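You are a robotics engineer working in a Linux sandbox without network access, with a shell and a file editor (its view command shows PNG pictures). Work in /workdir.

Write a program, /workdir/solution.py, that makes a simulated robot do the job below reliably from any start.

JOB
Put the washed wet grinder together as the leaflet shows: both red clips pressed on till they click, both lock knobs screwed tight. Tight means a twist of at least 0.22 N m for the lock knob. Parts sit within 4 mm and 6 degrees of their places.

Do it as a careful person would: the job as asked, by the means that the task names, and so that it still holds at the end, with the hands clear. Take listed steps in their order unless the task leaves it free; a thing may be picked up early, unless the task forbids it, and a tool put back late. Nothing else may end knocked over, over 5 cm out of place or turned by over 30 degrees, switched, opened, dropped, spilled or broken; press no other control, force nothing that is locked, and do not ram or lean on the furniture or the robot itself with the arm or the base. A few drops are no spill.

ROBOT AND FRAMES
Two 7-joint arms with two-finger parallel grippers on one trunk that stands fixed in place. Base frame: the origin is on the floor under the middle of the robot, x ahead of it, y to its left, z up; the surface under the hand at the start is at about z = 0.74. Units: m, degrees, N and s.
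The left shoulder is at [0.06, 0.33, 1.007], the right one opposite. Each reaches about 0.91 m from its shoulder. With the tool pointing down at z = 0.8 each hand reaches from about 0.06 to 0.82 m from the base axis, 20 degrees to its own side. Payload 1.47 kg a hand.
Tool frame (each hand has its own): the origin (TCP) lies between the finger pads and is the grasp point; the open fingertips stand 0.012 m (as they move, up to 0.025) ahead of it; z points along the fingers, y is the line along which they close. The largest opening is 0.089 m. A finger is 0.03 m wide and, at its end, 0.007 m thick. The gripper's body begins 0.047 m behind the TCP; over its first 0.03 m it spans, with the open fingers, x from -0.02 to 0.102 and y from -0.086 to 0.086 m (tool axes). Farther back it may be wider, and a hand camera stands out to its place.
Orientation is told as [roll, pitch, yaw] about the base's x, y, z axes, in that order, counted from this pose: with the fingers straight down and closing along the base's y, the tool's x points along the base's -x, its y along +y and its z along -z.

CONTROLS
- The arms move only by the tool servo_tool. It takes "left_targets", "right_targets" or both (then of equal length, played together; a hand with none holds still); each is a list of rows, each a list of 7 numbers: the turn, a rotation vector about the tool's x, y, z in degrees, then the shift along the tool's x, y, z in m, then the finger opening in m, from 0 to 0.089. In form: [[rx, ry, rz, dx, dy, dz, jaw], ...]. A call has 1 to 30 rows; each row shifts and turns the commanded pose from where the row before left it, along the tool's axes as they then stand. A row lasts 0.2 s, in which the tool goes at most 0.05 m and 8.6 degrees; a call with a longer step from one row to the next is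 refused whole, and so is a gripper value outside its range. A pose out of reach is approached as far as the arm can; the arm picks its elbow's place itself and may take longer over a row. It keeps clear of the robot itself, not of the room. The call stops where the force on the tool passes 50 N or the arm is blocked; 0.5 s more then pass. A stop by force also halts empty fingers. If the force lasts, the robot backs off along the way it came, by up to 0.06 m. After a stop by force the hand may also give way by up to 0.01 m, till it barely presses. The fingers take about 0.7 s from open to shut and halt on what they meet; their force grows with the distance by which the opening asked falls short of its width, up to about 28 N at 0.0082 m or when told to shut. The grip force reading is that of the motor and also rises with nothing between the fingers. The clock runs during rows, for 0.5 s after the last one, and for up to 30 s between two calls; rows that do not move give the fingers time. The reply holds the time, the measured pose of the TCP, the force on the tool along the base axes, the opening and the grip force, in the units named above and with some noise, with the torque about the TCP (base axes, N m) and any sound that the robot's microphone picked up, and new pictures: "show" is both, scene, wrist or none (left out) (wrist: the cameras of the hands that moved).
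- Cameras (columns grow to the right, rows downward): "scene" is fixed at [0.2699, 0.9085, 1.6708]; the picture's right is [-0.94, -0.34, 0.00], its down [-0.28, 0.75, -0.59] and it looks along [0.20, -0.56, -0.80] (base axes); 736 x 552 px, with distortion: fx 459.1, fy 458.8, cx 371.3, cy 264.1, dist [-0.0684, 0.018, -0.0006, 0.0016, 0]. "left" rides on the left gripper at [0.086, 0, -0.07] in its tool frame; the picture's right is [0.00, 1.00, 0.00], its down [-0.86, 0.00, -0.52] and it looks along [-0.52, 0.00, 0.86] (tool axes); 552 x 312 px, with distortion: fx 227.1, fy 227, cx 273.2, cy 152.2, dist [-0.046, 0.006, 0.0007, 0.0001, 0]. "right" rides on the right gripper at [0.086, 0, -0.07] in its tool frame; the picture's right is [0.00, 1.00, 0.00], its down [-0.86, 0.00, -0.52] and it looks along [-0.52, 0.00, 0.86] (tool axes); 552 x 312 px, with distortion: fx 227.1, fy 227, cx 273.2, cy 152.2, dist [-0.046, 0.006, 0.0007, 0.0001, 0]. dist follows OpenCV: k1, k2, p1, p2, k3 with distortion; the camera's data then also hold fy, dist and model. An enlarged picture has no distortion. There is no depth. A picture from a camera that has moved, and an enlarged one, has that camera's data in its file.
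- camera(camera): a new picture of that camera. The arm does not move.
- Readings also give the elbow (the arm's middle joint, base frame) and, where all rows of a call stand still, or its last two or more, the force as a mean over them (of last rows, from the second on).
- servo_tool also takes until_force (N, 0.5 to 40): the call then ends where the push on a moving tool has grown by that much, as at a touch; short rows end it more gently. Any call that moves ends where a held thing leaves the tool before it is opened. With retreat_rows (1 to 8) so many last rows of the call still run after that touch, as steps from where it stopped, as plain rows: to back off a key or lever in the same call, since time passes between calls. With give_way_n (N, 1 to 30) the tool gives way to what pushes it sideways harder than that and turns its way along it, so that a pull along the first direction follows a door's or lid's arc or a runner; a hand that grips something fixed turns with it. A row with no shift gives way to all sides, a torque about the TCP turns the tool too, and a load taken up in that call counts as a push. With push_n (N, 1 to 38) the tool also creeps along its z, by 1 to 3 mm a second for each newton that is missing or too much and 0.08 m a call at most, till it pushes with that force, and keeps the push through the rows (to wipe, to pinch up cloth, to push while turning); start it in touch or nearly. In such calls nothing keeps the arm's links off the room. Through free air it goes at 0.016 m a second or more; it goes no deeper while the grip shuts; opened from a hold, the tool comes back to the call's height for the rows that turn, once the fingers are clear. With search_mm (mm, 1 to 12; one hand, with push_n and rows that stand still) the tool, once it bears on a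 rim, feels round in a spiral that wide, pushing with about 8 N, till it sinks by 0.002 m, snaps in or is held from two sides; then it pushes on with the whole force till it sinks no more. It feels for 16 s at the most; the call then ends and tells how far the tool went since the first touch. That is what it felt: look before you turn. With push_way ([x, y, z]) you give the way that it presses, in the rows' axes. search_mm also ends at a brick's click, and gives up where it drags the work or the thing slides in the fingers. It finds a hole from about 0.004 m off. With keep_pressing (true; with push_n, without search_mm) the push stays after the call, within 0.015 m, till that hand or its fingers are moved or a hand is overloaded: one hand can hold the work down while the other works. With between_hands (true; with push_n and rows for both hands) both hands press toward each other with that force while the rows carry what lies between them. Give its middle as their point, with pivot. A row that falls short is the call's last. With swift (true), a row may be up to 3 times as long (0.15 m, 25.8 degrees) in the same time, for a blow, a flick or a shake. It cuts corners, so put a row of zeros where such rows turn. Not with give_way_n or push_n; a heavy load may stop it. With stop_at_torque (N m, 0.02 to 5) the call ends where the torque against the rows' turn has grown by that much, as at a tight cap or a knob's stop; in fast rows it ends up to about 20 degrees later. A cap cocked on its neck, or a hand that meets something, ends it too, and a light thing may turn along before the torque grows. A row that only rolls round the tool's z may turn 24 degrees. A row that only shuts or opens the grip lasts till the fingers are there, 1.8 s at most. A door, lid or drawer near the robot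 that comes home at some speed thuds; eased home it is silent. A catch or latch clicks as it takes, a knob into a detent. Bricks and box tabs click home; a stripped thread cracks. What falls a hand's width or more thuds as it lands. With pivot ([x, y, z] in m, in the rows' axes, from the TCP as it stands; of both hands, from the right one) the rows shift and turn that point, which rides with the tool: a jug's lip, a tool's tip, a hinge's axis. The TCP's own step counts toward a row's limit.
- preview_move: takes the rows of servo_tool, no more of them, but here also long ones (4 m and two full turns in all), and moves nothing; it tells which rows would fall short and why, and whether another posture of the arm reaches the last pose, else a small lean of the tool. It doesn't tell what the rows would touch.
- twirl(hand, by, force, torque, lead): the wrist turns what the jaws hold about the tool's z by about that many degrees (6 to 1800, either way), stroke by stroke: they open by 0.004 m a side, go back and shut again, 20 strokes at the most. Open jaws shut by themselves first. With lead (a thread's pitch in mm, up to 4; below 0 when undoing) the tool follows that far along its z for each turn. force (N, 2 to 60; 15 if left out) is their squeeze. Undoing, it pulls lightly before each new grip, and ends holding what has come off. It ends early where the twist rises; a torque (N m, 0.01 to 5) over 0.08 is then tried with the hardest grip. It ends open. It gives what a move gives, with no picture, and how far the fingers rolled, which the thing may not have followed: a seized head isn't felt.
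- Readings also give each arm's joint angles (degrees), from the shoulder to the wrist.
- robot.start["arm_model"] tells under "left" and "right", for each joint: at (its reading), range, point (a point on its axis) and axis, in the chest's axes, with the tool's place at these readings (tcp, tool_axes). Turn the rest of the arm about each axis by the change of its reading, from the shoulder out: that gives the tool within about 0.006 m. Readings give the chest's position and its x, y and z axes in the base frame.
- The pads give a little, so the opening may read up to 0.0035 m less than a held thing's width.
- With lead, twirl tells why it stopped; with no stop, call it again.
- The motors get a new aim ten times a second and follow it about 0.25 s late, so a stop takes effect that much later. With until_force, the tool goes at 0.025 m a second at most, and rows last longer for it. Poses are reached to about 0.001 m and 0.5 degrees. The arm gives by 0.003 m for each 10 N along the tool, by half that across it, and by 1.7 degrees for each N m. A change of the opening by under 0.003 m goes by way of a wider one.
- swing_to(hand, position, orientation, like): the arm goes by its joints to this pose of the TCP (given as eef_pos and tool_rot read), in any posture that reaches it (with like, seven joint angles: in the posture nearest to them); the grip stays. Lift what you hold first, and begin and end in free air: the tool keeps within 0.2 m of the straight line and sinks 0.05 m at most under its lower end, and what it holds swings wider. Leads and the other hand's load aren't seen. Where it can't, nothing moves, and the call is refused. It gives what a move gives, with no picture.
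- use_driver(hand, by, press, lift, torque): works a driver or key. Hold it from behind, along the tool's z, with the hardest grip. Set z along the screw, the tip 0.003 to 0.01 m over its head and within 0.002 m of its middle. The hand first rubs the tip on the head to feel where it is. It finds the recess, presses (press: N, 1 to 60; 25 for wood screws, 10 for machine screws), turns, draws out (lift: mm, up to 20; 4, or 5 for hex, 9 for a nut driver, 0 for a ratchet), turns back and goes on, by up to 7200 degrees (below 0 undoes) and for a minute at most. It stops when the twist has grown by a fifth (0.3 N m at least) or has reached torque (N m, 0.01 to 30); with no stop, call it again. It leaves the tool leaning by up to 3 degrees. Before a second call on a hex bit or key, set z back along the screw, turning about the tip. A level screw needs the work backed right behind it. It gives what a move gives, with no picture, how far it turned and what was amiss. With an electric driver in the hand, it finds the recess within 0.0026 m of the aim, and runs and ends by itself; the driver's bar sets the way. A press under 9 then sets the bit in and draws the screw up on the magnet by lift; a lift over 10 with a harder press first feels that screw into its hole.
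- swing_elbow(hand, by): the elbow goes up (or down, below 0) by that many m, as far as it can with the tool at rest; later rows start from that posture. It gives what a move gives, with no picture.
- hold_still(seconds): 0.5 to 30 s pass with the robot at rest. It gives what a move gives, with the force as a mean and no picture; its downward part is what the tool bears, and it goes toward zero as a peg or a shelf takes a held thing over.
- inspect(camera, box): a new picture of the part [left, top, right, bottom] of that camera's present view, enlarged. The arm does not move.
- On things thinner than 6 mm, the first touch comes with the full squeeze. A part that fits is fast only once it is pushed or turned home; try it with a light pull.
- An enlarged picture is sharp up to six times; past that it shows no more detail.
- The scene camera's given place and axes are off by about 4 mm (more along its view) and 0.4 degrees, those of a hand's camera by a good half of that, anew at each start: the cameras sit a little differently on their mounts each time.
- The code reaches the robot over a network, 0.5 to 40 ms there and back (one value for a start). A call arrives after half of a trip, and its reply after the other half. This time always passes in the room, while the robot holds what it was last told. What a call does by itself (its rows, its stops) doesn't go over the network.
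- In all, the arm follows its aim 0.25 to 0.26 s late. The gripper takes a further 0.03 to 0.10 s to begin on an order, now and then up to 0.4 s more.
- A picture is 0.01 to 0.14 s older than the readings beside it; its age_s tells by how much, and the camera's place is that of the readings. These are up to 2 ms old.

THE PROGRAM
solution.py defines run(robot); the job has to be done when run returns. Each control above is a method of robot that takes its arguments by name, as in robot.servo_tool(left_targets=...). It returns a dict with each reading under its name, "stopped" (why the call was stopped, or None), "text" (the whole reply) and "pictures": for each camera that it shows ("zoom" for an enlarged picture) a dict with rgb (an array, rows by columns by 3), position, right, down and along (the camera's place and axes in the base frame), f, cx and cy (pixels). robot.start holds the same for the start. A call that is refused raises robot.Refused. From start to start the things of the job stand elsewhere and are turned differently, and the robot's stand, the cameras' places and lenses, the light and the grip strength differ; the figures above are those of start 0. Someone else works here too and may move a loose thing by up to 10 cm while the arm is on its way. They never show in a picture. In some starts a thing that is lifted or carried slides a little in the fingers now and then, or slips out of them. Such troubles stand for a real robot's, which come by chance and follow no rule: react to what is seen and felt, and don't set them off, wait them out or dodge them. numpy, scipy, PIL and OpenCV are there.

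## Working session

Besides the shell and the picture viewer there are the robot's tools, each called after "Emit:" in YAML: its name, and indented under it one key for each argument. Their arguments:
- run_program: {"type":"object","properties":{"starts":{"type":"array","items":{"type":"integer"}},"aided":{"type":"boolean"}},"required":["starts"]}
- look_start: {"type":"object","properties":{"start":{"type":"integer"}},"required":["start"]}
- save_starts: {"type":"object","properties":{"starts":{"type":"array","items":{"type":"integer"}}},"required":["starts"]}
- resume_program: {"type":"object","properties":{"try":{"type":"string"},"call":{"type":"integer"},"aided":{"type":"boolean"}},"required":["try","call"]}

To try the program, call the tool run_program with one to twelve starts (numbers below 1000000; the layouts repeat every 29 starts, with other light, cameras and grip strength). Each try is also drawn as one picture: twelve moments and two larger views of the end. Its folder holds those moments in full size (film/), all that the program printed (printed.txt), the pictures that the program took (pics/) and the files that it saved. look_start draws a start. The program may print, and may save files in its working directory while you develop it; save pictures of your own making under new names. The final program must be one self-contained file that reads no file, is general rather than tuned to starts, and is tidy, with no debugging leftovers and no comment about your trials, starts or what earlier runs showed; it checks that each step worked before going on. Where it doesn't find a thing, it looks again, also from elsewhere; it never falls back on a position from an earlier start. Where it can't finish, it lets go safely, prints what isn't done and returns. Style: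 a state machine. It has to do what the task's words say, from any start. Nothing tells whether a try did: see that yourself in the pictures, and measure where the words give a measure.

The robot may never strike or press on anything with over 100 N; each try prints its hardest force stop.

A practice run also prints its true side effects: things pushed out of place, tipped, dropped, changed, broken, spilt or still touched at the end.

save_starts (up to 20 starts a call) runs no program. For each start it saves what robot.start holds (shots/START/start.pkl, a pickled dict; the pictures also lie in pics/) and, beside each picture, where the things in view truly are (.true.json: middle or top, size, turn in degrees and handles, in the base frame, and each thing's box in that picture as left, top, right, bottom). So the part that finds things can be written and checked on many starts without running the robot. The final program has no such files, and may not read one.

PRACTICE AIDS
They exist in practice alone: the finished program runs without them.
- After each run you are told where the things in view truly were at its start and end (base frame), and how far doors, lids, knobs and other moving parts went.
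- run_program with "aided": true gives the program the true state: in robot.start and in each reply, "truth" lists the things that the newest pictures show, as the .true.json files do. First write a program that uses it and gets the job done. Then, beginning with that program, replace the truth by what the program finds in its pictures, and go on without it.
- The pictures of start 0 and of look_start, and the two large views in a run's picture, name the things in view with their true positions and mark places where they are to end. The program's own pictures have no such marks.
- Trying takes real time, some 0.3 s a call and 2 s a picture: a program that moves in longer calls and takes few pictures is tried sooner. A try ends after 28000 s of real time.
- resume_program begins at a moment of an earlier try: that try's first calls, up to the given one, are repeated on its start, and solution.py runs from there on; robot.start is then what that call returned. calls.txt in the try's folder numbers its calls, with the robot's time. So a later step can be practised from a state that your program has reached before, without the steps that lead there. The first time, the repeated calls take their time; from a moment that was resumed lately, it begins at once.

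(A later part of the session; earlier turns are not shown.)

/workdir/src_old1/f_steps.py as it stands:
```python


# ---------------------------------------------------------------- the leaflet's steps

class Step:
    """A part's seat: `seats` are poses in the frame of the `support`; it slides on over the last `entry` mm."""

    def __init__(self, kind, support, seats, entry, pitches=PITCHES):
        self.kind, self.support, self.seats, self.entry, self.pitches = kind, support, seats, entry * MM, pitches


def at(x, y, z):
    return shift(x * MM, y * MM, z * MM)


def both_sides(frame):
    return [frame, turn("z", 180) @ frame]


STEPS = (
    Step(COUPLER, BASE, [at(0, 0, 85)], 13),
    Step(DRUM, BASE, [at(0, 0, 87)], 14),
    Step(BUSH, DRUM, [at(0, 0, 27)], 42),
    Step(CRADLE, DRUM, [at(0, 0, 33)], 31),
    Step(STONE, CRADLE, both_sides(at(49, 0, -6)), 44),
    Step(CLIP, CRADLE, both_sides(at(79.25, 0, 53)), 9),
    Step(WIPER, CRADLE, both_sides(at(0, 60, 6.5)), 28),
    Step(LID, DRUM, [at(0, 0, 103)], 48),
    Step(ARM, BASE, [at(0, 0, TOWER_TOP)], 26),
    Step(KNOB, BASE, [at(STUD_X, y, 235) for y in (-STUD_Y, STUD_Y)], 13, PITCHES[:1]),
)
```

```bash
cd /workdir; cat src/d_arm.py src/f_steps.py src/z_main.py
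```

```text
# ---------------------------------------------------------------- the arms

WIDE = 0.089
CAMERA = pose((0.0856, 0, -0.07), np.array([[0, 1, 0], [-0.8558, 0, -0.5173], [-0.5173, 0, 0.8558]]).T)


class Setback(Exception):
    """Something didn't go as it should."""


class Hand:
    """One arm: its readings, its kinematics and its moves."""

    def __init__(self, rig, side):
        self.rig, self.side = rig, side
        start = rig.robot.start
        model = start["arm_model"][side]
        chest = pose(start["chest position"], np.array(start["chest axes"]).T)
        self.home = np.radians(model["at"])
        self.limits = np.radians(model["range"])
        self.pivots = apply(chest, model["point"])
        self.axes = unit(np.array(model["axis"]) @ chest[:3, :3].T)
        self.crosses = np.array([np.cross(np.eye(3), axis) for axis in self.axes])
        self.rest = chest @ pose(model["tcp"], Rotation.from_matrix(np.array(model["tool_axes"]).T).as_matrix())
        self.shoulder = self.pivots[1]
        self.mount = np.eye(4)
        self.jaw = WIDE
        self.bias = np.zeros(3)
        self.load = None
        self.calibrated = False
        self.park = tool_pose((0.33, 0.55 if side == "left" else -0.33, TABLE + 0.36), 180)
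        self.command = np.eye(4)
        self.lens = self.as_view(start["pictures"][side])
        self.command = self.tool

    # readings

    def reading(self, name):
        return self.rig.reply[f"{self.side}_{name}"]

    @property
    def tool(self):
        roll, pitch, yaw = self.reading("tool_rot")
        return tool_pose(self.reading("eef_pos") + self.bias, yaw, pitch, roll)

    @property
    def joints(self):
        return np.radians(self.reading("joint angles"))

    @property
    def width(self):
        return self.reading("grip_width")

    @property
    def force(self):
        return np.array(self.reading("contact_force"))

    # kinematics

    def chain(self, joints):
        """The joints' pivots and axes, and the tool's pose."""
        change = (joints - self.home)[:, None, None]
        turns = np.eye(3) + np.sin(change) * self.crosses + (1 - np.cos(change)) * self.crosses @ self.crosses
        axes, offset = np.eye(3), np.zeros(3)
        pivots, directions = np.zeros((7, 3)), np.zeros((7, 3))
        for i in range(7):
            pivots[i], directions[i] = axes @ self.pivots[i] + offset, axes @ self.axes[i]
            axes = axes @ turns[i]
            offset = pivots[i] - axes @ self.pivots[i]
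        return pivots, directions, pose(offset, axes) @ self.rest

    def solve(self, goal, joints, level_elbow=False):
        """The joint angles for a tool pose that are nearest to those given, or None."""
        joints = joints.copy()
        for count in range(30):
            pivots, axes, tool = self.chain(joints)
            error = np.r_[goal[:3, 3] - tool[:3, 3], 0.25 * cv2.Rodrigues(goal[:3, :3] @ tool[:3, :3].T)[0][:, 0]]
            jacobian = np.c_[cross(axes, tool[:3, 3] - pivots), 0.25 * axes].T
            back = jacobian.T @ np.linalg.inv(jacobian @ jacobian.T + 1e-4 * np.eye(6))
            untwist = -joints[2] * np.eye(7)[2] * (level_elbow and count < 15)
            swivel = untwist - back @ (jacobian @ untwist)
            if np.linalg.norm(error) < 1e-3 and np.abs(swivel).max() < 0.02:
                free = (joints[:6] > self.limits[:6, 0] + 0.1) & (joints[:6] < self.limits[:6, 1] - 0.1)
                return joints if free.all() and np.linalg.norm(pivots[5] - self.shoulder) < 0.645 else None
            step = back @ error + swivel
            joints += step * min(1.0, 0.5 / np.abs(step).max())
        return None

    def posture(self, goal):
        """Joint angles for a tool pose with the elbow up, or None."""
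        x, y, z = goal[:3, 3] - 0.247 * goal[:3, 2] - self.shoulder
        if math.hypot(x, y, z) > 0.73:
            return None
        joints = np.array([math.atan2(y, x) * self.axes[0, 2], 0.3, 0.0, 1.2, 0.0, 0.9, 0.0])
        _, axes, tool = self.chain(joints)
        joints[6] = math.atan2(cross(tool[:3, 0], goal[:3, 0]) @ axes[6], tool[:3, 0] @ goal[:3, 0])
        joints = self.solve(goal, joints, level_elbow=True)
        if joints is None:
            return None
        joints[6] = wrap(joints[6], 2 * np.pi)
        return joints if abs(joints[6]) < math.radians(160) else None

    def above(self, frame, height):
        """The pose lifted by that much; where the arm is too short for it, the tool leans outward."""
        x, y, _ = frame[:3, 3] - self.shoulder
        for angle in np.radians(range(0, 25, 4)):
            lifted = pose(frame[:3, 3] + height * UP, rotation(angle * unit(np.array([y, -x, 0]))) @ frame[:3, :3])
            joints = self.posture(lifted)
            if joints is not None and np.linalg.norm(self.chain(joints)[0][5] - self.shoulder) < 0.635:
                return lifted
        return raised(frame, height)

    def levelled(self, joints):
        """The same tool pose with the elbow up; None if the elbow is about there already."""
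        pivots, _, tool = self.chain(joints)
        level = self.solve(tool, joints, level_elbow=True)
        if level is None:
            level = self.posture(tool)
        return level if level is not None and np.linalg.norm(self.chain(level)[0][3] - pivots[3]) > 0.05 else None

    def links(self, joints):
        """Points along the middle of the arm, from the elbow to the gripper."""
        pivots, axes, tool = self.chain(joints)
        knee = apply(tool, [0, 0, -0.247])
        lines = [(pivots[2], pivots[3], 2), (pivots[3], pivots[5], 10), (pivots[5], knee, 3),
                 (knee, apply(tool, [0, 0, -0.19]), 3)]
        lines += [(pivots[i] - 0.03 * axes[i], pivots[i] + 0.03 * axes[i], 2) for i in (3, 5)]
        return np.concatenate([np.linspace(a, b, count) for a, b, count in lines])

    def outline(self, joints):
        """Like links, with the gripper and its camera."""
        gripper = [[0, 0, -0.12], [0, 0.035, -0.05], [0, -0.035, -0.05], [0, 0, -0.02], [0.055, 0, -0.09]]
        return np.r_[self.links(joints), apply(self.chain(joints)[2], gripper)]

    def sweep(self, goal, goal_joints, bulge=0.0):
        """Poses from the present one to the goal, round the shoulder, the wrist turning the way its range allows."""
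        ends = []
        for frame, joints in ((self.tool, self.joints), (goal, goal_joints)):
            x, y, z = frame[:3, 3] - self.shoulder
            yaw, pitch, roll = Rotation.from_matrix(frame[:3, :3] @ TOOL_DOWN).as_euler("ZYX", degrees=True)
            pivots = self.chain(joints)[0]
            forearm = pivots[5] - pivots[3]
            spin = math.degrees(math.atan2(forearm[1], forearm[0]) + joints[6] * self.axes[6, 2]) + 180
            ends.append(np.array([math.hypot(x, y), math.atan2(y, x), z, spin + wrap(yaw - spin), pitch, roll]))
        first, change = ends[0], ends[1] - ends[0]
        length = math.hypot(change[0], (first[0] + change[0] / 2) * change[1], change[2], 2 * bulge)
        poses = []
        for share in np.linspace(0, 1, 2 + int(max(length / 0.02, np.abs(change[3:]).sum() / 10))):
            radius, bearing, z, *angles = first + share * change
            radius += bulge * math.sin(math.pi * share)
            poses.append(tool_pose(self.shoulder + [radius * math.cos(bearing), radius * math.sin(bearing), z], *angles))
        return poses

    # moves

    def servo(self, rows, **options):
        """Play rows. The joints land a little beside the commanded pose, so that pose is tracked by a running mean."""
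        rows = [[float(value) for value in row] for row in rows]
        reply = self.rig.call("servo_tool", **{f"{self.side}_targets": rows}, **options)
        for row in rows:
            self.command = self.command @ pose(row[3:6], rotation(np.radians(row[:3])))
        if reply["stopped"] or distance(self.command, self.tool) > 3 * MM or angle_between(self.command, self.tool) > 1:
            self.command = self.tool
        elif np.any(np.array(rows)[:, :6]):
            self.command = between(self.command, self.tool, 0.3)
        return reply

    def use(self, control, **arguments):
        reply = self.rig.call(control, hand=self.side, **arguments)
        self.command = self.tool
        return reply

    def rows_along(self, poses, pace, spin=8.0):
        """Rows through the poses from the present one; `pace` is the longest step, eased at both ends."""
        poses = [self.command] + list(poses)
        costs = [max(distance(a, b) / pace, angle_between(a, b) / spin, 1e-6) for a, b in zip(poses, poses[1:])]
        marks = np.r_[0, np.cumsum(costs)]
        steps = np.ones(max(1, math.ceil(marks[-1])))
        if pace > 0.012 and len(steps) > 1:
            steps = np.r_[0.5, np.ones(max(0, math.ceil(marks[-1] - 1.25))), 0.55, 0.2]
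        rows, last = [], poses[0]
        for mark in np.cumsum(steps) / steps.sum() * marks[-1]:
            i = min(int(np.searchsorted(marks, mark)), len(poses) - 1)
            here = between(poses[i - 1], poses[i], (mark - marks[i - 1]) / costs[i - 1])
            step, last = inverse(last) @ here, here
            rows.append([*np.degrees(rotation_vector(step)), *step[:3, 3], self.jaw])
        return rows

    def follow(self, poses, pace=0.045, spin=8.0, **options):
        """Go through the poses; tells why the move ended early, or None."""
        rows = self.rows_along(poses, pace, spin)
        for first in range(0, len(rows), 30):
            reply = self.servo(rows[first:first + 30], **options)
            if reply["stopped"] or "out of reach" in reply["text"]:
                return reply["stopped"] or "the arm fell short"
        return None

    def go(self, poses, pace=0.045, spin=8.0, **options):
        stopped = self.follow(poses, pace, spin, **options)
        if stopped:
            raise Setback(stopped)

    def feel(self, poses, pace, force):
        """Go through the poses till something is touched; tells whether it was."""
        stopped = self.follow(poses, pace, until_force=force)
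        if stopped and "force" not in stopped:
            raise Setback(stopped)
        return bool(stopped)

    def press_down(self, force, rows, **options):
        way = [float(value) for value in -self.tool[2, :3]]
        self.servo([[0] * 6 + [self.jaw]] * rows, push_n=force, push_way=way, **options)
        self.command = self.tool

    def wait(self, rows=1):
        self.servo([[0] * 6 + [self.jaw]] * rows)

    def raise_elbow(self):
        if self.levelled(self.joints) is not None:
            self.use("swing_elbow", by=0.15)

    def set_jaw(self, opening):
        self.jaw = float(np.clip(opening, 0, WIDE))
        return self.servo([[0] * 6 + [self.jaw]])

    # the camera

    def aim(self, point, range_, spin, outward):
        """The tool pose from which the camera looks straight at the point; the tool leans `outward` of the shoulder."""
        x, y, _ = point - self.shoulder
        frame = turn("z", math.degrees(math.atan2(y, x))) @ turn("y", -outward) @ tool_pose((0, 0, 0), spin)
        return shift(*(point - apply(frame @ CAMERA, [0, 0, range_]))) @ frame

    def as_view(self, picture):
        view = View(picture, self.mount)
        view.tool = view.stated @ inverse(CAMERA)
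        change = view.tool[:3, 3] - self.tool[:3, 3]
        self.bias, self.command = self.bias + change, shift(*change) @ self.command
        view.screens = [(finger_shape(self.width, 1.2), view.tool)]
        return view

    def picture(self):
        return self.as_view(self.rig.call("camera", camera=self.side)["pictures"][self.side])

    def close_up(self, points):
        """An enlarged picture of the points, or None if they are out of view."""
        lens = self.lens
        local = apply(inverse(self.tool @ CAMERA @ self.mount), points)
        pixels = np.stack(lens.pixels(*local[local[:, 2] > 0.02].T), -1)
        if not len(pixels):
            return None
        size = np.array([lens.width, lens.height])
        low, high = np.clip(pixels.min(0), 0, size), np.clip(pixels.max(0), 0, size)
        if (high - low).min() < 3:
            return None
        half = size / 2 * np.clip(((high - low) / size).max(), 1 / 6, 1)
        centre = np.clip((low + high) / 2, half, size - half)
        box = [int(value) for value in np.round(np.r_[centre - half, centre + half])]
        return self.as_view(self.rig.call("inspect", camera=self.side, box=box)["pictures"]["zoom"])


class Rig:
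    """The robot, with its latest readings."""

    def __init__(self, robot):
        self.robot, self.reply, self.sounds = robot, robot.start, []
        self.hands = self.left, self.right = Hand(self, "left"), Hand(self, "right")

    def other(self, hand):
        return self.right if hand is self.left else self.left

    def call(self, control, **arguments):
        try:
            reply = getattr(self.robot, control)(**arguments)
        except self.robot.Refused as refusal:
            raise Setback(f"{control} was refused: {refusal}") from refusal
        self.reply = {**self.reply, **reply}
        self.sounds += [line for line in reply["text"].splitlines() if line.startswith("heard")]
        return reply


# ---------------------------------------------------------------- the leaflet's steps

class Step:
    """A part's `seats` are poses in the frame of its `support`.

    It slides on over the last `entry` mm, of which the last `thread` mm are screwed."""

    def __init__(self, kind, support, seats, entry, thread=0):
        self.kind, self.support, self.seats, self.entry, self.thread = kind, support, seats, entry * MM, thread * MM


def both_sides(frame):
    return [frame, turn("z", 180) @ frame]


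STEPS = (
    Step(COUPLER, BASE, [at(0, 0, 85)], 13),
    Step(DRUM, BASE, [at(0, 0, 87)], 8),
    Step(BUSH, DRUM, [at(0, 0, 27)], 42),
    Step(CRADLE, DRUM, [at(0, 0, 33)], 31),
    Step(STONE, CRADLE, both_sides(at(49, 0, -6)), 44),
    Step(CLIP, CRADLE, both_sides(at(79.25, 0, 53)), 9),
    Step(WIPER, CRADLE, both_sides(at(0, 60, 7.4)), 27),
    Step(LID, DRUM, [at(0, 0, 103)], 48),
    Step(ARM, BASE, [at(0, 0, TOWER_TOP)], 26),
    Step(KNOB, BASE, [at(STUD_X, y, 235) for y in (-STUD_Y, STUD_Y)], 13, 8),
)


def run(robot):
    Job(robot).run()
```

```bash
cd /workdir; cat src/e_bench.py
```

```text
# ---------------------------------------------------------------- room to move

LINK_RADIUS = 0.06
SIDE_ROOM = 0.51


class Bench:
    """What stands on the worktop, and the ways round it."""

    def __init__(self, rig):
        self.rig = rig
        self.things = [Thing(PEDESTAL, shift(*hand.shoulder[:2], TABLE)) for hand in rig.hands]
        self.places = np.zeros((0, 2))

    @property
    def extent(self):
        """The corners of the part of the worktop that things have been seen on."""
        return self.places.min(0), self.places.max(0)

    def note_places(self):
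        middles = [thing.middle[:2] for thing in self.things if thing.kind is not PEDESTAL]
        self.places = np.r_[self.places, np.reshape(middles, (-1, 2))]

    def all(self, kind):
        return [thing for thing in self.things if thing.kind is kind]

    def one(self, kind):
        return self.all(kind)[0]

    def loose(self, *kinds):
        return [thing for thing in self.things if thing.kind in (kinds or HANDLES) and not thing.support]

    def missing(self):
        """The kinds of which too few have been seen clearly."""
        return [kind for kind in LARGE + SMALL if sum(thing.score > CLEAR for thing in self.all(kind)) < kind.count]

    def correct(self, thing, frame):
        """Take a new pose for a thing, and for all that is fitted on it."""
        change = frame @ inverse(thing.frame)
        for rider in self.things:
            if rider.support is thing:
                self.correct(rider, change @ rider.frame)
        thing.frame = frame

    def screens(self, *skip):
        return [(thing.kind.bulk, thing.frame) for thing in self.things if thing not in skip]

    def gap(self, points, skip=(), cap=0.04):
        """The least distance from the points to any thing, or to the side of the work space."""
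        low, high = points.min(0), points.max(0)
        side = min(-SIDE_ROOM, self.rig.right.reading("eef_pos")[1] - 0.12, self.places[:, 1].min(initial=0) - 0.17)
        gaps = [cap, low[1] - side]
        for thing in self.things:
            middle, size = thing.middle, np.linalg.norm(thing.kind.high - thing.kind.middle) + cap
            if thing not in skip and (low < middle + size).all() and (high > middle - size).all():
                gaps.append(thing.gap(points, cap))
        return min(gaps)

    def arm_fits(self, hand, joints, other_joints, slack=0.0):
        """Whether the arm's links keep off the things and the other arm."""
        links = hand.links(joints)
        apart = np.linalg.norm(hand.outline(joints)[:, None] - self.rig.other(hand).outline(other_joints), axis=2)
        skip = self.all(PEDESTAL) + [hand.load]
        return (apart.min() > 2 * LINK_RADIUS + 0.025 - 4 * slack and links[:, 0].min() > -0.2 - 4 * slack
                and self.gap(links, skip, 0.1) > LINK_RADIUS - slack)

    def body(self, hand):
        """Points on the hand and on what it holds, in the tool's frame."""
        parts = list(hand_points(round(hand.width / MM)))
        if hand.load:
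            parts.append(apply(hand.load.in_hand, hand.load.kind.bulk.point))
        return np.concatenate(parts)

    def arch(self, hand, poses, margin):
        """The poses, lifted like a taut string over what stands in the way, and over any loose part wherever it is."""
        body = self.body(hand)
        floor = max([TABLE] + [thing.top for thing in self.loose() if thing is not hand.load]) + 0.015
        heights = []
        for frame in poses:
            points = apply(frame, body)
            least = max(0.0, floor - points[:, 2].min())
            lift = next((lift for lift in np.arange(least, 0.45, 0.012)
                         if self.gap(points + lift * UP, [hand.load]) >= margin), None)
            if lift is None:
                return None
            heights.append(frame[2, 3] + lift)
        lifted = [height > frame[2, 3] for height, frame in zip(heights, poses)]
        heights = [max([heights[i]] + [heights[k] for k in (i - 1, i + 1) if 0 <= k < len(poses) and lifted[k]])
                   for i in range(len(poses))]
        for i, k in itertools.combinations(range(len(poses)), 2):
            heights[i:k + 1] = np.maximum(heights[i:k + 1], np.linspace(heights[i], heights[k], k + 1 - i))
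        return [raised(frame, height - frame[2, 3]) for height, frame in zip(heights, poses)] + [poses[-1]]

    def legs(self, hand, poses, slack):
        """The poses, cut where the elbow has to be swung up again; None if the arm can't follow them."""
        joints, other_joints, legs = hand.joints, self.rig.other(hand).joints, [[]]
        for count, frame in enumerate(poses):
            joints = hand.solve(frame, joints)
            if joints is None or abs(joints[6]) > max(math.radians(171), abs(hand.joints[6])):
                return None
            if count > 1 and not self.arm_fits(hand, joints, other_joints, slack):
                return None
            legs[-1].append(frame)
            level = hand.levelled(joints) if count % 3 == 2 and count < len(poses) - 3 else None
            if level is not None:
                joints = level
                legs.append([])
        return legs

    def route(self, hand, goal):
        """A clear way for the hand to the goal, in legs, or None."""
        goal_joints = hand.posture(goal)
        if goal_joints is None:
            return None
        for (margin, slack), bulge in itertools.product(((0.03, 0.0), (0.014, 0.003), (0.009, 0.007)),
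                                                        (0.0, -0.08, 0.07, -0.16)):
            poses = self.arch(hand, hand.sweep(goal, goal_joints, bulge), margin)
            legs = poses and self.legs(hand, poses, slack)
            if legs:
                return legs
        return None

    def travel(self, hand, goal):
        """Take the hand to the goal; tells whether there was a way."""
        if distance(hand.tool, goal) < 3 * MM and angle_between(hand.tool, goal) < 1:
            return True
        hand.raise_elbow()
        legs = self.route(hand, goal)
        for poses in legs or ():
            hand.go(poses, 0.035 if hand.load else 0.048, 7.0 if hand.load else 8.4)
            hand.raise_elbow()
        return bool(legs)

    def make_way(self, hand):
        """Park the hand that isn't about to work; where it has no way, the other one is parked first."""
        other = self.rig.other(hand)
        if not self.travel(other, other.park) and self.travel(hand, hand.park):
            self.travel(other, other.park)


# ---------------------------------------------------------------- grips

class Handle:
    """Where a part is gripped (mm, its own frame): the fingers shut across `width` at `centres`.

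    They reach down to `lowest`; `yaws` are the ways the tool may face, `rolls` its turns round a stone's axle."""

    def __init__(self, width, centres, lowest, yaws, rolls=(0,)):
        self.width, self.centres, self.lowest = width * MM, np.array(centres) * MM, lowest * MM
        self.yaws, self.rolls = yaws, rolls

    def grips(self, pitch):
        """Poses of the tool in the part's frame."""
        grips = []
        for centre, yaw, roll in itertools.product(self.centres, self.yaws, self.rolls):
            frame = tool_pose((0, 0, 0), yaw, pitch)
            corners = apply(frame, [[x, 0, tip_reach(self.width)] for x in (-0.015, 0.015)]) + centre
            depth = (corners[:, 2].min() - self.lowest) / -frame[2, 2]
            grips.append(shift(*centre) @ turn("x", roll) @ frame @ shift(z=depth))
        return grips


ANY_WAY = range(0, 360, 15)
HANDLES = {  # the first one serves for fitting the part, the others only for moving it
    COUPLER: [Handle(56, [(0, 0, 8)], 2.5, ANY_WAY)],
    DRUM: [Handle(6, [(-100.5, 0, 100)], 74, (90, 270))],
    BUSH: [Handle(22, [(0, 0, 7)], 2.5, ANY_WAY)],
    CRADLE: [Handle(20, [(0, 0, 85)], 68, ANY_WAY)],
    STONE: [Handle(56, [(0, 0, 28)], 21.5, (0, 180)), Handle(56, [(0, 0, 28)], 21.5, (0, 180), (-24, -12, 12, 24)),
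            Handle(46, [(0, 0, 28)], 34, (90, 270))],
    CLIP: [Handle(27, [(-3, 0, 10), (3, 0, 10)], 4.5, (0, 180)), Handle(17, [(0, 0, 10)], 3, (90, 270))],
    WIPER: [Handle(17.6, [(0, -3, 33)], 20, (90, 270))],
    LID: [Handle(39, [(0, 0, 18)], 12, ANY_WAY)],
    ARM: [Handle(40, [(105, 0, 7), (80, 0, 7)], 2.5, (0, 180))],
    KNOB: [Handle(32, [(0, 0, 14)], 6, ANY_WAY)],
}
PITCHES = ((0,), (12, -12), (24, -24), (34, -34), (44, -44))
IMPOSSIBLE = math.inf
RELEASE = 0.008
HOVER = 0.022
HANGING = 58.0


def alike(kind, frame):
    """The poses in which a part looks the same."""
    return [frame @ turn("z", angle) for angle in range(0, 360, kind.period or 15)]


class Move:
    """One part taken by one hand from where it lies to a target pose."""

    def __init__(self, cost, hand, thing, handle, grip, opening, target):
        self.cost, self.hand, self.thing, self.handle, self.grip = cost, hand, thing, handle, grip
        self.opening, self.origin, self.target = opening, thing.frame, target

    @property
    def depth(self):
        """How far the fingers reach down beside the part."""
        return self.thing.kind.high[2] - self.handle.lowest


def cheapest(moves):
    return min(filter(None, moves), key=lambda move: move.cost, default=None)


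class Planner:
    """Chooses hands, grips and places."""

    def __init__(self, bench):
        self.bench, self.rig = bench, bench.rig
        self.parked = {hand: hand.posture(hand.park) for hand in self.rig.hands}
        self.failed = []

    def arm_cost(self, hand, tool, rise):
        """The cost of the arm's posture with the tool at this pose, and straight above it."""
        cost = 0.0
        for frame in (tool, raised(tool, rise)):
            joints = hand.posture(frame)
            if joints is None or not self.bench.arm_fits(hand, joints, self.parked[self.rig.other(hand)]):
                return IMPOSSIBLE
            degrees = np.abs(np.degrees(joints))
            cost = max(cost, (max(0, degrees[6] - 120) / 30) ** 2 + (max(0, degrees[3] - 158) / 12) ** 2
                       + (max(0, 62 - degrees[3]) / 14) ** 2 + (max(0, degrees[4] - 50) / 30) ** 2)
        return cost

    def hand_cost(self, tool, openings, thing, frame):
        """The cost of how near the hand comes to things, with `thing` standing at `frame`, and of a poor view."""
        tips, rest = (apply(tool, np.concatenate(points))
                      for points in zip(*(hand_points(round(opening / MM)) for opening in openings)))
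        tips, rest = (np.r_[points, points + 0.018 * UP] for points in (tips, rest))
        tip_gap = self.bench.gap(tips, [thing], 0.012)
        rest_gap = min(self.bench.gap(rest, [thing], 0.02), Thing(thing.kind, frame).gap(apply(tool, PALM), 0.02),
                       rest[:, 2].min() - TABLE)
        if tip_gap < 1.2 * MM or rest_gap < 3.5 * MM or tips[:, 2].min() < TABLE + 1.5 * MM:
            return IMPOSSIBLE
        slant = 180 - lean(tool @ CAMERA)
        return (max(0, 0.01 - tip_gap) / 0.005) ** 2 + (max(0, 0.016 - rest_gap) / 0.007) ** 2 + max(0, slant - 35) / 15

    def history_cost(self, hand, tool):
        """Grips like those that have failed cost more."""
        return sum(3 for other, tried in self.failed if other is hand and angle_between(tool, tried) < 40)

    def pick_cost(self, hand, thing, handle, grip):
        """The cost of taking the thing with this grip, and the best opening."""
        tool, width = thing.frame @ grip, handle.width
        cost = self.arm_cost(hand, tool, 0.07) + self.history_cost(hand, tool)
        if cost == IMPOSSIBLE:
            return cost, None
        return min((cost + extra + self.hand_cost(tool, (width, width + spare), thing, thing.frame), width + spare)
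                   for spare, extra in ((0.018, 0.0), (0.009, 0.6)))

    def put_cost(self, hand, thing, handle, grip, target, rise):
        tool, openings = target @ grip, (handle.width, handle.width + RELEASE)
        cost = self.arm_cost(hand, tool, rise)
        return cost if cost == IMPOSSIBLE else cost + self.hand_cost(tool, openings, thing, target)

    def best_move(self, hands, thing, targets, rise, handles, pitches):
        """The best way to take the thing to any of the target poses, or None; `hands` maps each to its cost."""
        best, least = None, IMPOSSIBLE
        for tier, group in enumerate(pitches):
            for handle, hand, pitch in itertools.product(handles, hands, group):
                start = 0.8 * tier + hands[hand] + 0.5 * handles.index(handle)
                if start >= least:
                    continue
                picks = [(*self.pick_cost(hand, thing, handle, grip), grip) for grip in handle.grips(pitch)]
                puts = {}
                for cost, opening, grip in sorted(picks, key=lambda pick: pick[0]):
                    for target in targets:
                        if start + cost < least:
                            key = tuple(np.round(target @ grip, 3).flat)
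                            if key not in puts:
                                puts[key] = self.put_cost(hand, thing, handle, grip, target, rise)
                            total = start + cost + puts[key] + angle_between(thing.frame, target) / 600
                            if total < least:
                                best, least = Move(total, hand, thing, handle, grip, opening, target), total
        return best

    def fitting(self, fitters, thing, step, targets, tiers=4):
        """The best move that takes the thing straight to a seat, or None."""
        if thing.kind is DRUM:
            return self.rolling_move(fitters, thing, targets)
        return self.best_move(fitters, thing, targets, step.entry + 0.014, HANDLES[thing.kind][:1],
                              PITCHES[:1 if step.thread else tiers])

    def free_spots(self, thing):
        """Places among the parts with room round them, those in easy reach of both hands first."""
        low, high = self.bench.extent
        spots = [np.array([x, y, TABLE]) for x in np.arange(low[0] + 0.02, high[0], 0.025)
                 for y in np.arange(low[1], high[1], 0.025)]
        ring = np.c_[circle(thing.kind.radius, count=12), np.full(12, 0.005)]
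        ring = np.r_[ring, ring * [0.5, 0.5, 1], [[0, 0, 0.005]]]
        ranked = []
        for spot in spots:
            room = self.bench.gap(spot + ring, [thing], 0.07)
            strain = sum((np.linalg.norm((spot - hand.shoulder)[:2]) - 0.48) ** 2 for hand in self.rig.hands)
            if room > 0.02 and spot[0] - thing.kind.radius > low[0] - 0.02:
                ranked.append((30 * strain + 20 * (0.07 - room), spot))
        kept = []
        for _, spot in sorted(ranked, key=lambda item: item[0]):
            if all(np.linalg.norm(spot - other) > 0.05 for other in kept):
                kept.append(spot)
        return kept

    def relay(self, fitters, thing, step, targets):
        """A move to a free spot from which the thing can be taken on to a seat, or None."""
        kind, origin, best = thing.kind, thing.frame, None
        angles = range(0, kind.period, 45) if kind.period > 90 else [heading(origin)]
        movers = dict.fromkeys(self.rig.hands, 2.5)
        for spot in self.free_spots(thing)[:8]:
            for staged in turned(kind, spot, angles):
                thing.frame = staged
                onward = self.fitting(fitters, thing, step, targets, 2)
                thing.frame = origin
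                if onward and (best is None or onward.cost < best.cost):
                    poses = alike(kind, staged)
                    move = (self.rolling_move(movers, thing, poses) if kind is DRUM
                            else self.best_move(movers, thing, poses, 0.04, HANDLES[kind], PITCHES))
                    if move:
                        move.cost += onward.cost
                        best = cheapest([best, move])
            if best:
                return best
        return None

    def rolling_cost(self, hand, drum, frame, grip):
        """The cost of rolling the drum over its edge between standing at `frame` and hanging from the hand."""
        edge = apply(frame, [0.104, 0, -0.02])
        if edge[2] < TABLE:
            borne = edge[0] > self.bench.extent[0][0] - 0.02
        else:
            base = self.bench.one(BASE)
            borne = BASE.bulk.holds(apply(inverse(base.frame), [edge]), -0.011)[0]
        cost = self.hand_cost(frame @ grip, (0.004, 0.024), drum, frame) if borne else IMPOSSIBLE
        for angle in np.linspace(0, HANGING, 4):
            if cost < IMPOSSIBLE:
                points = apply(tipped(frame, angle), DRUM.bulk.point)
                points = points[(points[:, 2] > frame[2, 3] + 0.025) | (edge[2] < TABLE)]
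                gap = self.bench.gap(points, [drum, self.bench.one(COUPLER)], 0.025)
                cost += IMPOSSIBLE if angle and gap < 0.004 else ((0.025 - gap) / 0.02) ** 2
                cost += self.arm_cost(hand, tipped(frame, angle) @ grip, 0.1) / 4
        return cost

    def rolling_move(self, hands, drum, targets):
        """The drum is too heavy to be held level by friction, so it is rolled up, carried hanging and rolled down."""
        moves, handle = [], HANDLES[DRUM][0]
        for hand, grip in itertools.product(hands, handle.grips(0)):
            ups = [(self.rolling_cost(hand, drum, frame, grip) + self.history_cost(hand, frame @ grip), frame)
                   for frame in alike(DRUM, drum.frame)]
            downs = [(self.rolling_cost(hand, drum, on_foot(target), grip), target) for target in targets]
            for (up, origin), (down, target) in itertools.product(ups, downs):
                if up + down < IMPOSSIBLE:
                    cost = hands[hand] + up + down + angle_between(origin, target) / 200
                    moves.append(Move(cost, hand, drum, handle, grip, 0.024, target))
                    moves[-1].origin = origin
        return cheapest(moves)


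def on_foot(target):
    """Where the drum would stand on its foot; on the coupler it sits a little higher."""
    return raised(target, -3 * MM) if target[2, 3] > TABLE + 0.04 else target
```

```bash
cd /workdir; cat src/g_eyes.py
```

```text
# ---------------------------------------------------------------- finding and measuring

CUBE = np.array(list(itertools.product((-1, 1), repeat=3)))
SUPPORT_SPREAD = {BASE: spread(0.6, 0.6, 0.2, 0.03, 0.03, 0.15), DRUM: spread(1.5, 1.5, 0.3, 0.1, 0.1, 0),
                  CRADLE: spread(1, 1, 0.3, 0.25, 0.25, 8)}


def nearest_alike(kind, frame, like):
    """Of the poses in which the part looks as at `frame`, the one turned most nearly as `like`."""
    twist = heading(inverse(frame) @ like)
    return frame @ turn("z", twist - wrap(twist, kind.period) if kind.period else twist)


def overlap(thing, other):
    """Whether two things would take up the same room."""
    def core(one):
        return apply(one.frame, one.kind.middle + 0.7 * (one.kind.bulk.point - one.kind.middle))
    return min(thing.gap(core(other), 0.01), other.gap(core(thing), 0.01)) < 0


class Eyes:
    """Finds things and measures them with the cameras."""

    def __init__(self, bench):
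        self.bench, self.rig = bench, bench.rig

    def zoom(self, hand, points, margin):
        return hand.close_up((np.asarray(points)[:, None] + margin * CUBE).reshape(-1, 3))

    def zoom_on(self, hand, kind, frame, margin):
        view = self.zoom(hand, apply(frame, kind.box), margin)
        if view is None:
            raise Setback(f"the {kind.name} is out of view")
        return view

    def look_from(self, hand, point, range_, spin):
        """Aim the camera at the point, as steeply as the arm allows; tells whether the hand got there."""
        goals = [hand.aim(point, range_, spin, outward) for outward in (0, 15, 31, 45)]
        for goal in sorted(goals, key=lambda goal: -lean(goal @ CAMERA)):
            if self.bench.gap(apply(goal, self.bench.body(hand))) > 0.025 and self.bench.travel(hand, goal):
                hand.wait()
                return True
        return False

    def look_out(self, point, range_, spins):
        """Bring a camera over the point; gives its hand, or None."""
        for hand in self.rig.hands[::1 if point[1] > -0.05 else -1]:
            self.bench.make_way(hand)
            hand.raise_elbow()
            if any(self.look_from(hand, point, range_, spin) for spin in spins):
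                hand.set_jaw(max(hand.jaw, WIDE * (self.bench.gap(apply(hand.tool, hand_points(89)[1])) > 0.02)))
                return hand
        return None

    # finding

    def find_leaflet(self):
        """The leaflet is the tallest thing, so it is placed roughly from the scene camera before the arms move."""
        view = View(self.rig.robot.start["pictures"]["scene"], np.eye(4))
        for guess in sightings(view, LEAFLET, np.array([0.7, 0.15, TABLE]), 0.4, [])[:1]:
            self.bench.things.append(Thing(LEAFLET, guess.frame, 0.2))

    def scan(self, hand):
        """Take in what the hand's camera shows; each likely thing is tried in an enlarged picture."""
        view = hand.picture()
        along = view.frame[:3, 2]
        centre = view.eye + along * (TABLE - view.eye[2]) / along[2]
        for kind in LARGE + SMALL:
            known = self.bench.all(kind)
            if sum(thing.score > SURE for thing in known) == kind.count:
                continue
            screens = self.bench.screens(*[thing for thing in self.bench.things if thing.score <= SURE and (
                thing.kind in SMALL or thing.kind is kind)])
            area = (np.r_[known[0].middle[:2], TABLE], 0.1) if kind is LEAFLET and known else (centre, 0.42)
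            for guess in sightings(view, kind, *area, screens)[:kind.count + 1]:
                if guess.score > 0.25:
                    self.confirm(hand, guess, screens)

    def confirm(self, hand, guess, screens):
        kind = guess.kind
        if any(other.score > SURE for other in self.rivals(Thing(kind, guess.frame))):
            return
        best = self.sight_closely(hand, kind, guess.frame, screens)
        if best and best.score > SEEN:
            thing = Thing(kind, best.frame, best.score)
            thing.sighting, rivals = best, self.rivals(thing)
            if all(rival.score < thing.score for rival in rivals):
                self.bench.things = [other for other in self.bench.things if other not in rivals] + [thing]

    def rivals(self, thing):
        """The known things that can't be right if this one is."""
        rivals = [other for other in self.bench.things if overlap(thing, other)]
        twins = sorted((other for other in self.bench.all(thing.kind) if other not in rivals), key=lambda twin: -twin.score)
        return rivals + twins[thing.kind.count - 1:]

    def sight_closely(self, hand, kind, frame, screens):
        view = self.zoom(hand, apply(frame, kind.box), 0.012)
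        if view is None:
            return None
        found = [Sighting(view, kind, frame, 3 * MM, screens)]
        if found[0].score < 0.55 and kind not in (BASE, LEAFLET):
            found += sight_near(view, kind, np.r_[apply(frame, kind.middle)[:2], frame[2, 3]], 0.012, screens)
        return best_first(found)[0]

    def relocate(self, hand, thing):
        """Measure a loose thing anew; tells whether it is still about where it was."""
        best = self.sight_closely(hand, thing.kind, thing.frame, self.bench.screens(thing))
        if best is None or best.score <= SEEN:
            return False
        thing.frame, thing.score, thing.sighting = nearest_alike(thing.kind, best.frame, thing.frame), best.score, best
        return True

    def recheck(self, hand):
        """Forget the loose things in plain view that are no longer where they were."""
        view = hand.picture()
        for thing in self.bench.loose():
            plain = Match(view, thing.kind.look, thing.frame, self.bench.screens(thing)).share > 0.9
            if plain and not self.relocate(hand, thing):
                self.bench.things.remove(thing)

    # measuring

    def calibrate(self, hand):
        """Measure the base from several sides, and with it how the camera sits on the hand."""
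        base = self.bench.one(BASE)
        known = self.rig.other(hand).calibrated
        drive, studs = apply(base.frame, [[0, 0, 0.09], [STUD_X * MM, 0, 0.235]])
        ring = apply(base.frame, np.c_[circle(108), np.full(48, 84)] * MM)
        pair = apply(base.frame, [[STUD_X * MM, y * MM, 0.235] for y in (-STUD_Y, STUD_Y)])
        self.bench.make_way(hand)
        views = []
        for point, range_, spin in ((drive, 0.22, 270), (studs, 0.18, 270), (studs, 0.18, 180), (drive, 0.28, 180),
                                    (drive, 0.22, 90), (studs, 0.18, 90), (studs, 0.2, 30), (drive, 0.27, 30)):
            if self.look_from(hand, point, range_, spin):
                views += ([self.zoom(hand, [drive], 0.012), self.zoom(hand, ring, 0)] if point is drive
                          else [self.zoom(hand, pair, 0.022)])
        views = [view for view in views if view]
        if len(views) < (3 if known else 6):
            return
        screens, frame = self.bench.screens(base), base.frame
        unsure = spread(0.6, 0.6, 0.2, 0.03, 0.03, 0.15) if known else spread(6, 6, 0.5, 0.01, 0.01, 2)
        for reach in (5 * MM, 1.5 * MM):
            frame = fit(BASE.look, frame, views, unsure, reach, screens, mount_unsure=spread(3, 3, 3, 0.4, 0.4, 0.4))
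        hand.calibrated = agreement(BASE, frame, views, screens) > SEEN
        if not hand.calibrated:
            hand.mount[:] = np.eye(4)
        elif not known:
            base.frame, base.score = frame, 1.0

    def refit(self):
        """Place the things anew along their lines of sight, now that the cameras are known better."""
        for thing in self.bench.loose():
            if thing.sighting:
                eye, middle = thing.sighting.view.eye, thing.middle
                ray = apply(thing.sighting.view.frame, thing.sighting.line) - eye
                thing.frame = shift(*(eye + ray * (middle[2] - eye[2]) / ray[2] - middle)) @ thing.frame

    def measure_grip(self, hand, thing):
        """Where the thing is in the shut hand while it still stands."""
        hand.wait()
        view = self.zoom_on(hand, thing.kind, thing.frame, 0.006)
        thing.frame = fit(thing.kind.look, thing.frame, [view], spread(3, 3, 0.1, 0.1, 0.1, 5), 2.5 * MM,
                          self.bench.screens(thing), pose(thing.middle))
        thing.in_hand = inverse(view.tool) @ thing.frame

    def measure_slide(self, hand):
        """Allow for any slide of the held thing, which goes down along the pads and round their middle."""
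        thing, shape = hand.load, hand.load.kind.look
        hand.wait()
        view = self.zoom_on(hand, thing.kind, hand.tool @ thing.in_hand, 0.012)
        held, screens = view.tool @ thing.in_hand, self.bench.screens(thing)
        across = view.tool[:3, 1]
        upward = unit(UP - across * across[2])
        pads = pose(apply(view.tool, [0, 0, 0.01]), np.c_[cross(across, upward), across, upward])
        rated = [(Match(view, shape, held, screens).quality() + 0.03, held)]
        for drop, tilt in ((0, 0), (5, 0), (-5, 0), (10, 0), (2, 10), (2, -10)):
            start = pads @ shift(z=-drop * MM) @ turn("y", tilt) @ inverse(pads) @ held
            frame = fit(shape, start, [view], spread(0.7, 0.3, 4, 0.5, 5, 2), 3 * MM, screens, pads)
            rated.append((Match(view, shape, frame, screens).quality() - 0.02 * bool(drop), frame))
            if max(quality for quality, _ in rated) > 0.55:
                break
        thing.frame = max(rated, key=lambda item: item[0])[1]
        thing.in_hand = inverse(view.tool) @ thing.frame
        return view

    def view_support(self, hand, support, seat):
        """Pictures of what the held part is to sit on: of all of it, and of the seat."""
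        hand.wait()
        views = [self.zoom(hand, apply(support.frame, support.kind.box), 0), self.zoom(hand, [seat[:3, 3]], 0.035)]
        views = [view for view in views if view]
        for view in views:
            view.screens.append((hand.load.kind.bulk, view.tool @ hand.load.in_hand))
        return views

    def measure_support(self, hand, support, views):
        """The support's pose as this hand's camera sees it."""
        screens = self.bench.screens(support, hand.load)
        frame = fit(support.kind.look, support.frame, views, SUPPORT_SPREAD[support.kind], 3 * MM, screens)
        if agreement(support.kind, frame, views, screens) < 0.2:
            return support.frame
        if support.support:
            self.bench.correct(support, frame)
        return frame

    def measure_fitted(self, hand, thing):
        """The pose of a part that has just been let go, or None if it doesn't show there."""
        hand.wait()
        view, screens = self.zoom_on(hand, thing.kind, thing.frame, 0.008), self.bench.screens(thing)
        frame = fit(thing.kind.look, thing.frame, [view], spread(1.5, 1.5, 1.5, 1.5, 1.5, 5), 2.5 * MM, screens,
                    pose(thing.middle))
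        return frame if agreement(thing.kind, frame, [view], screens) > SEEN else None
```

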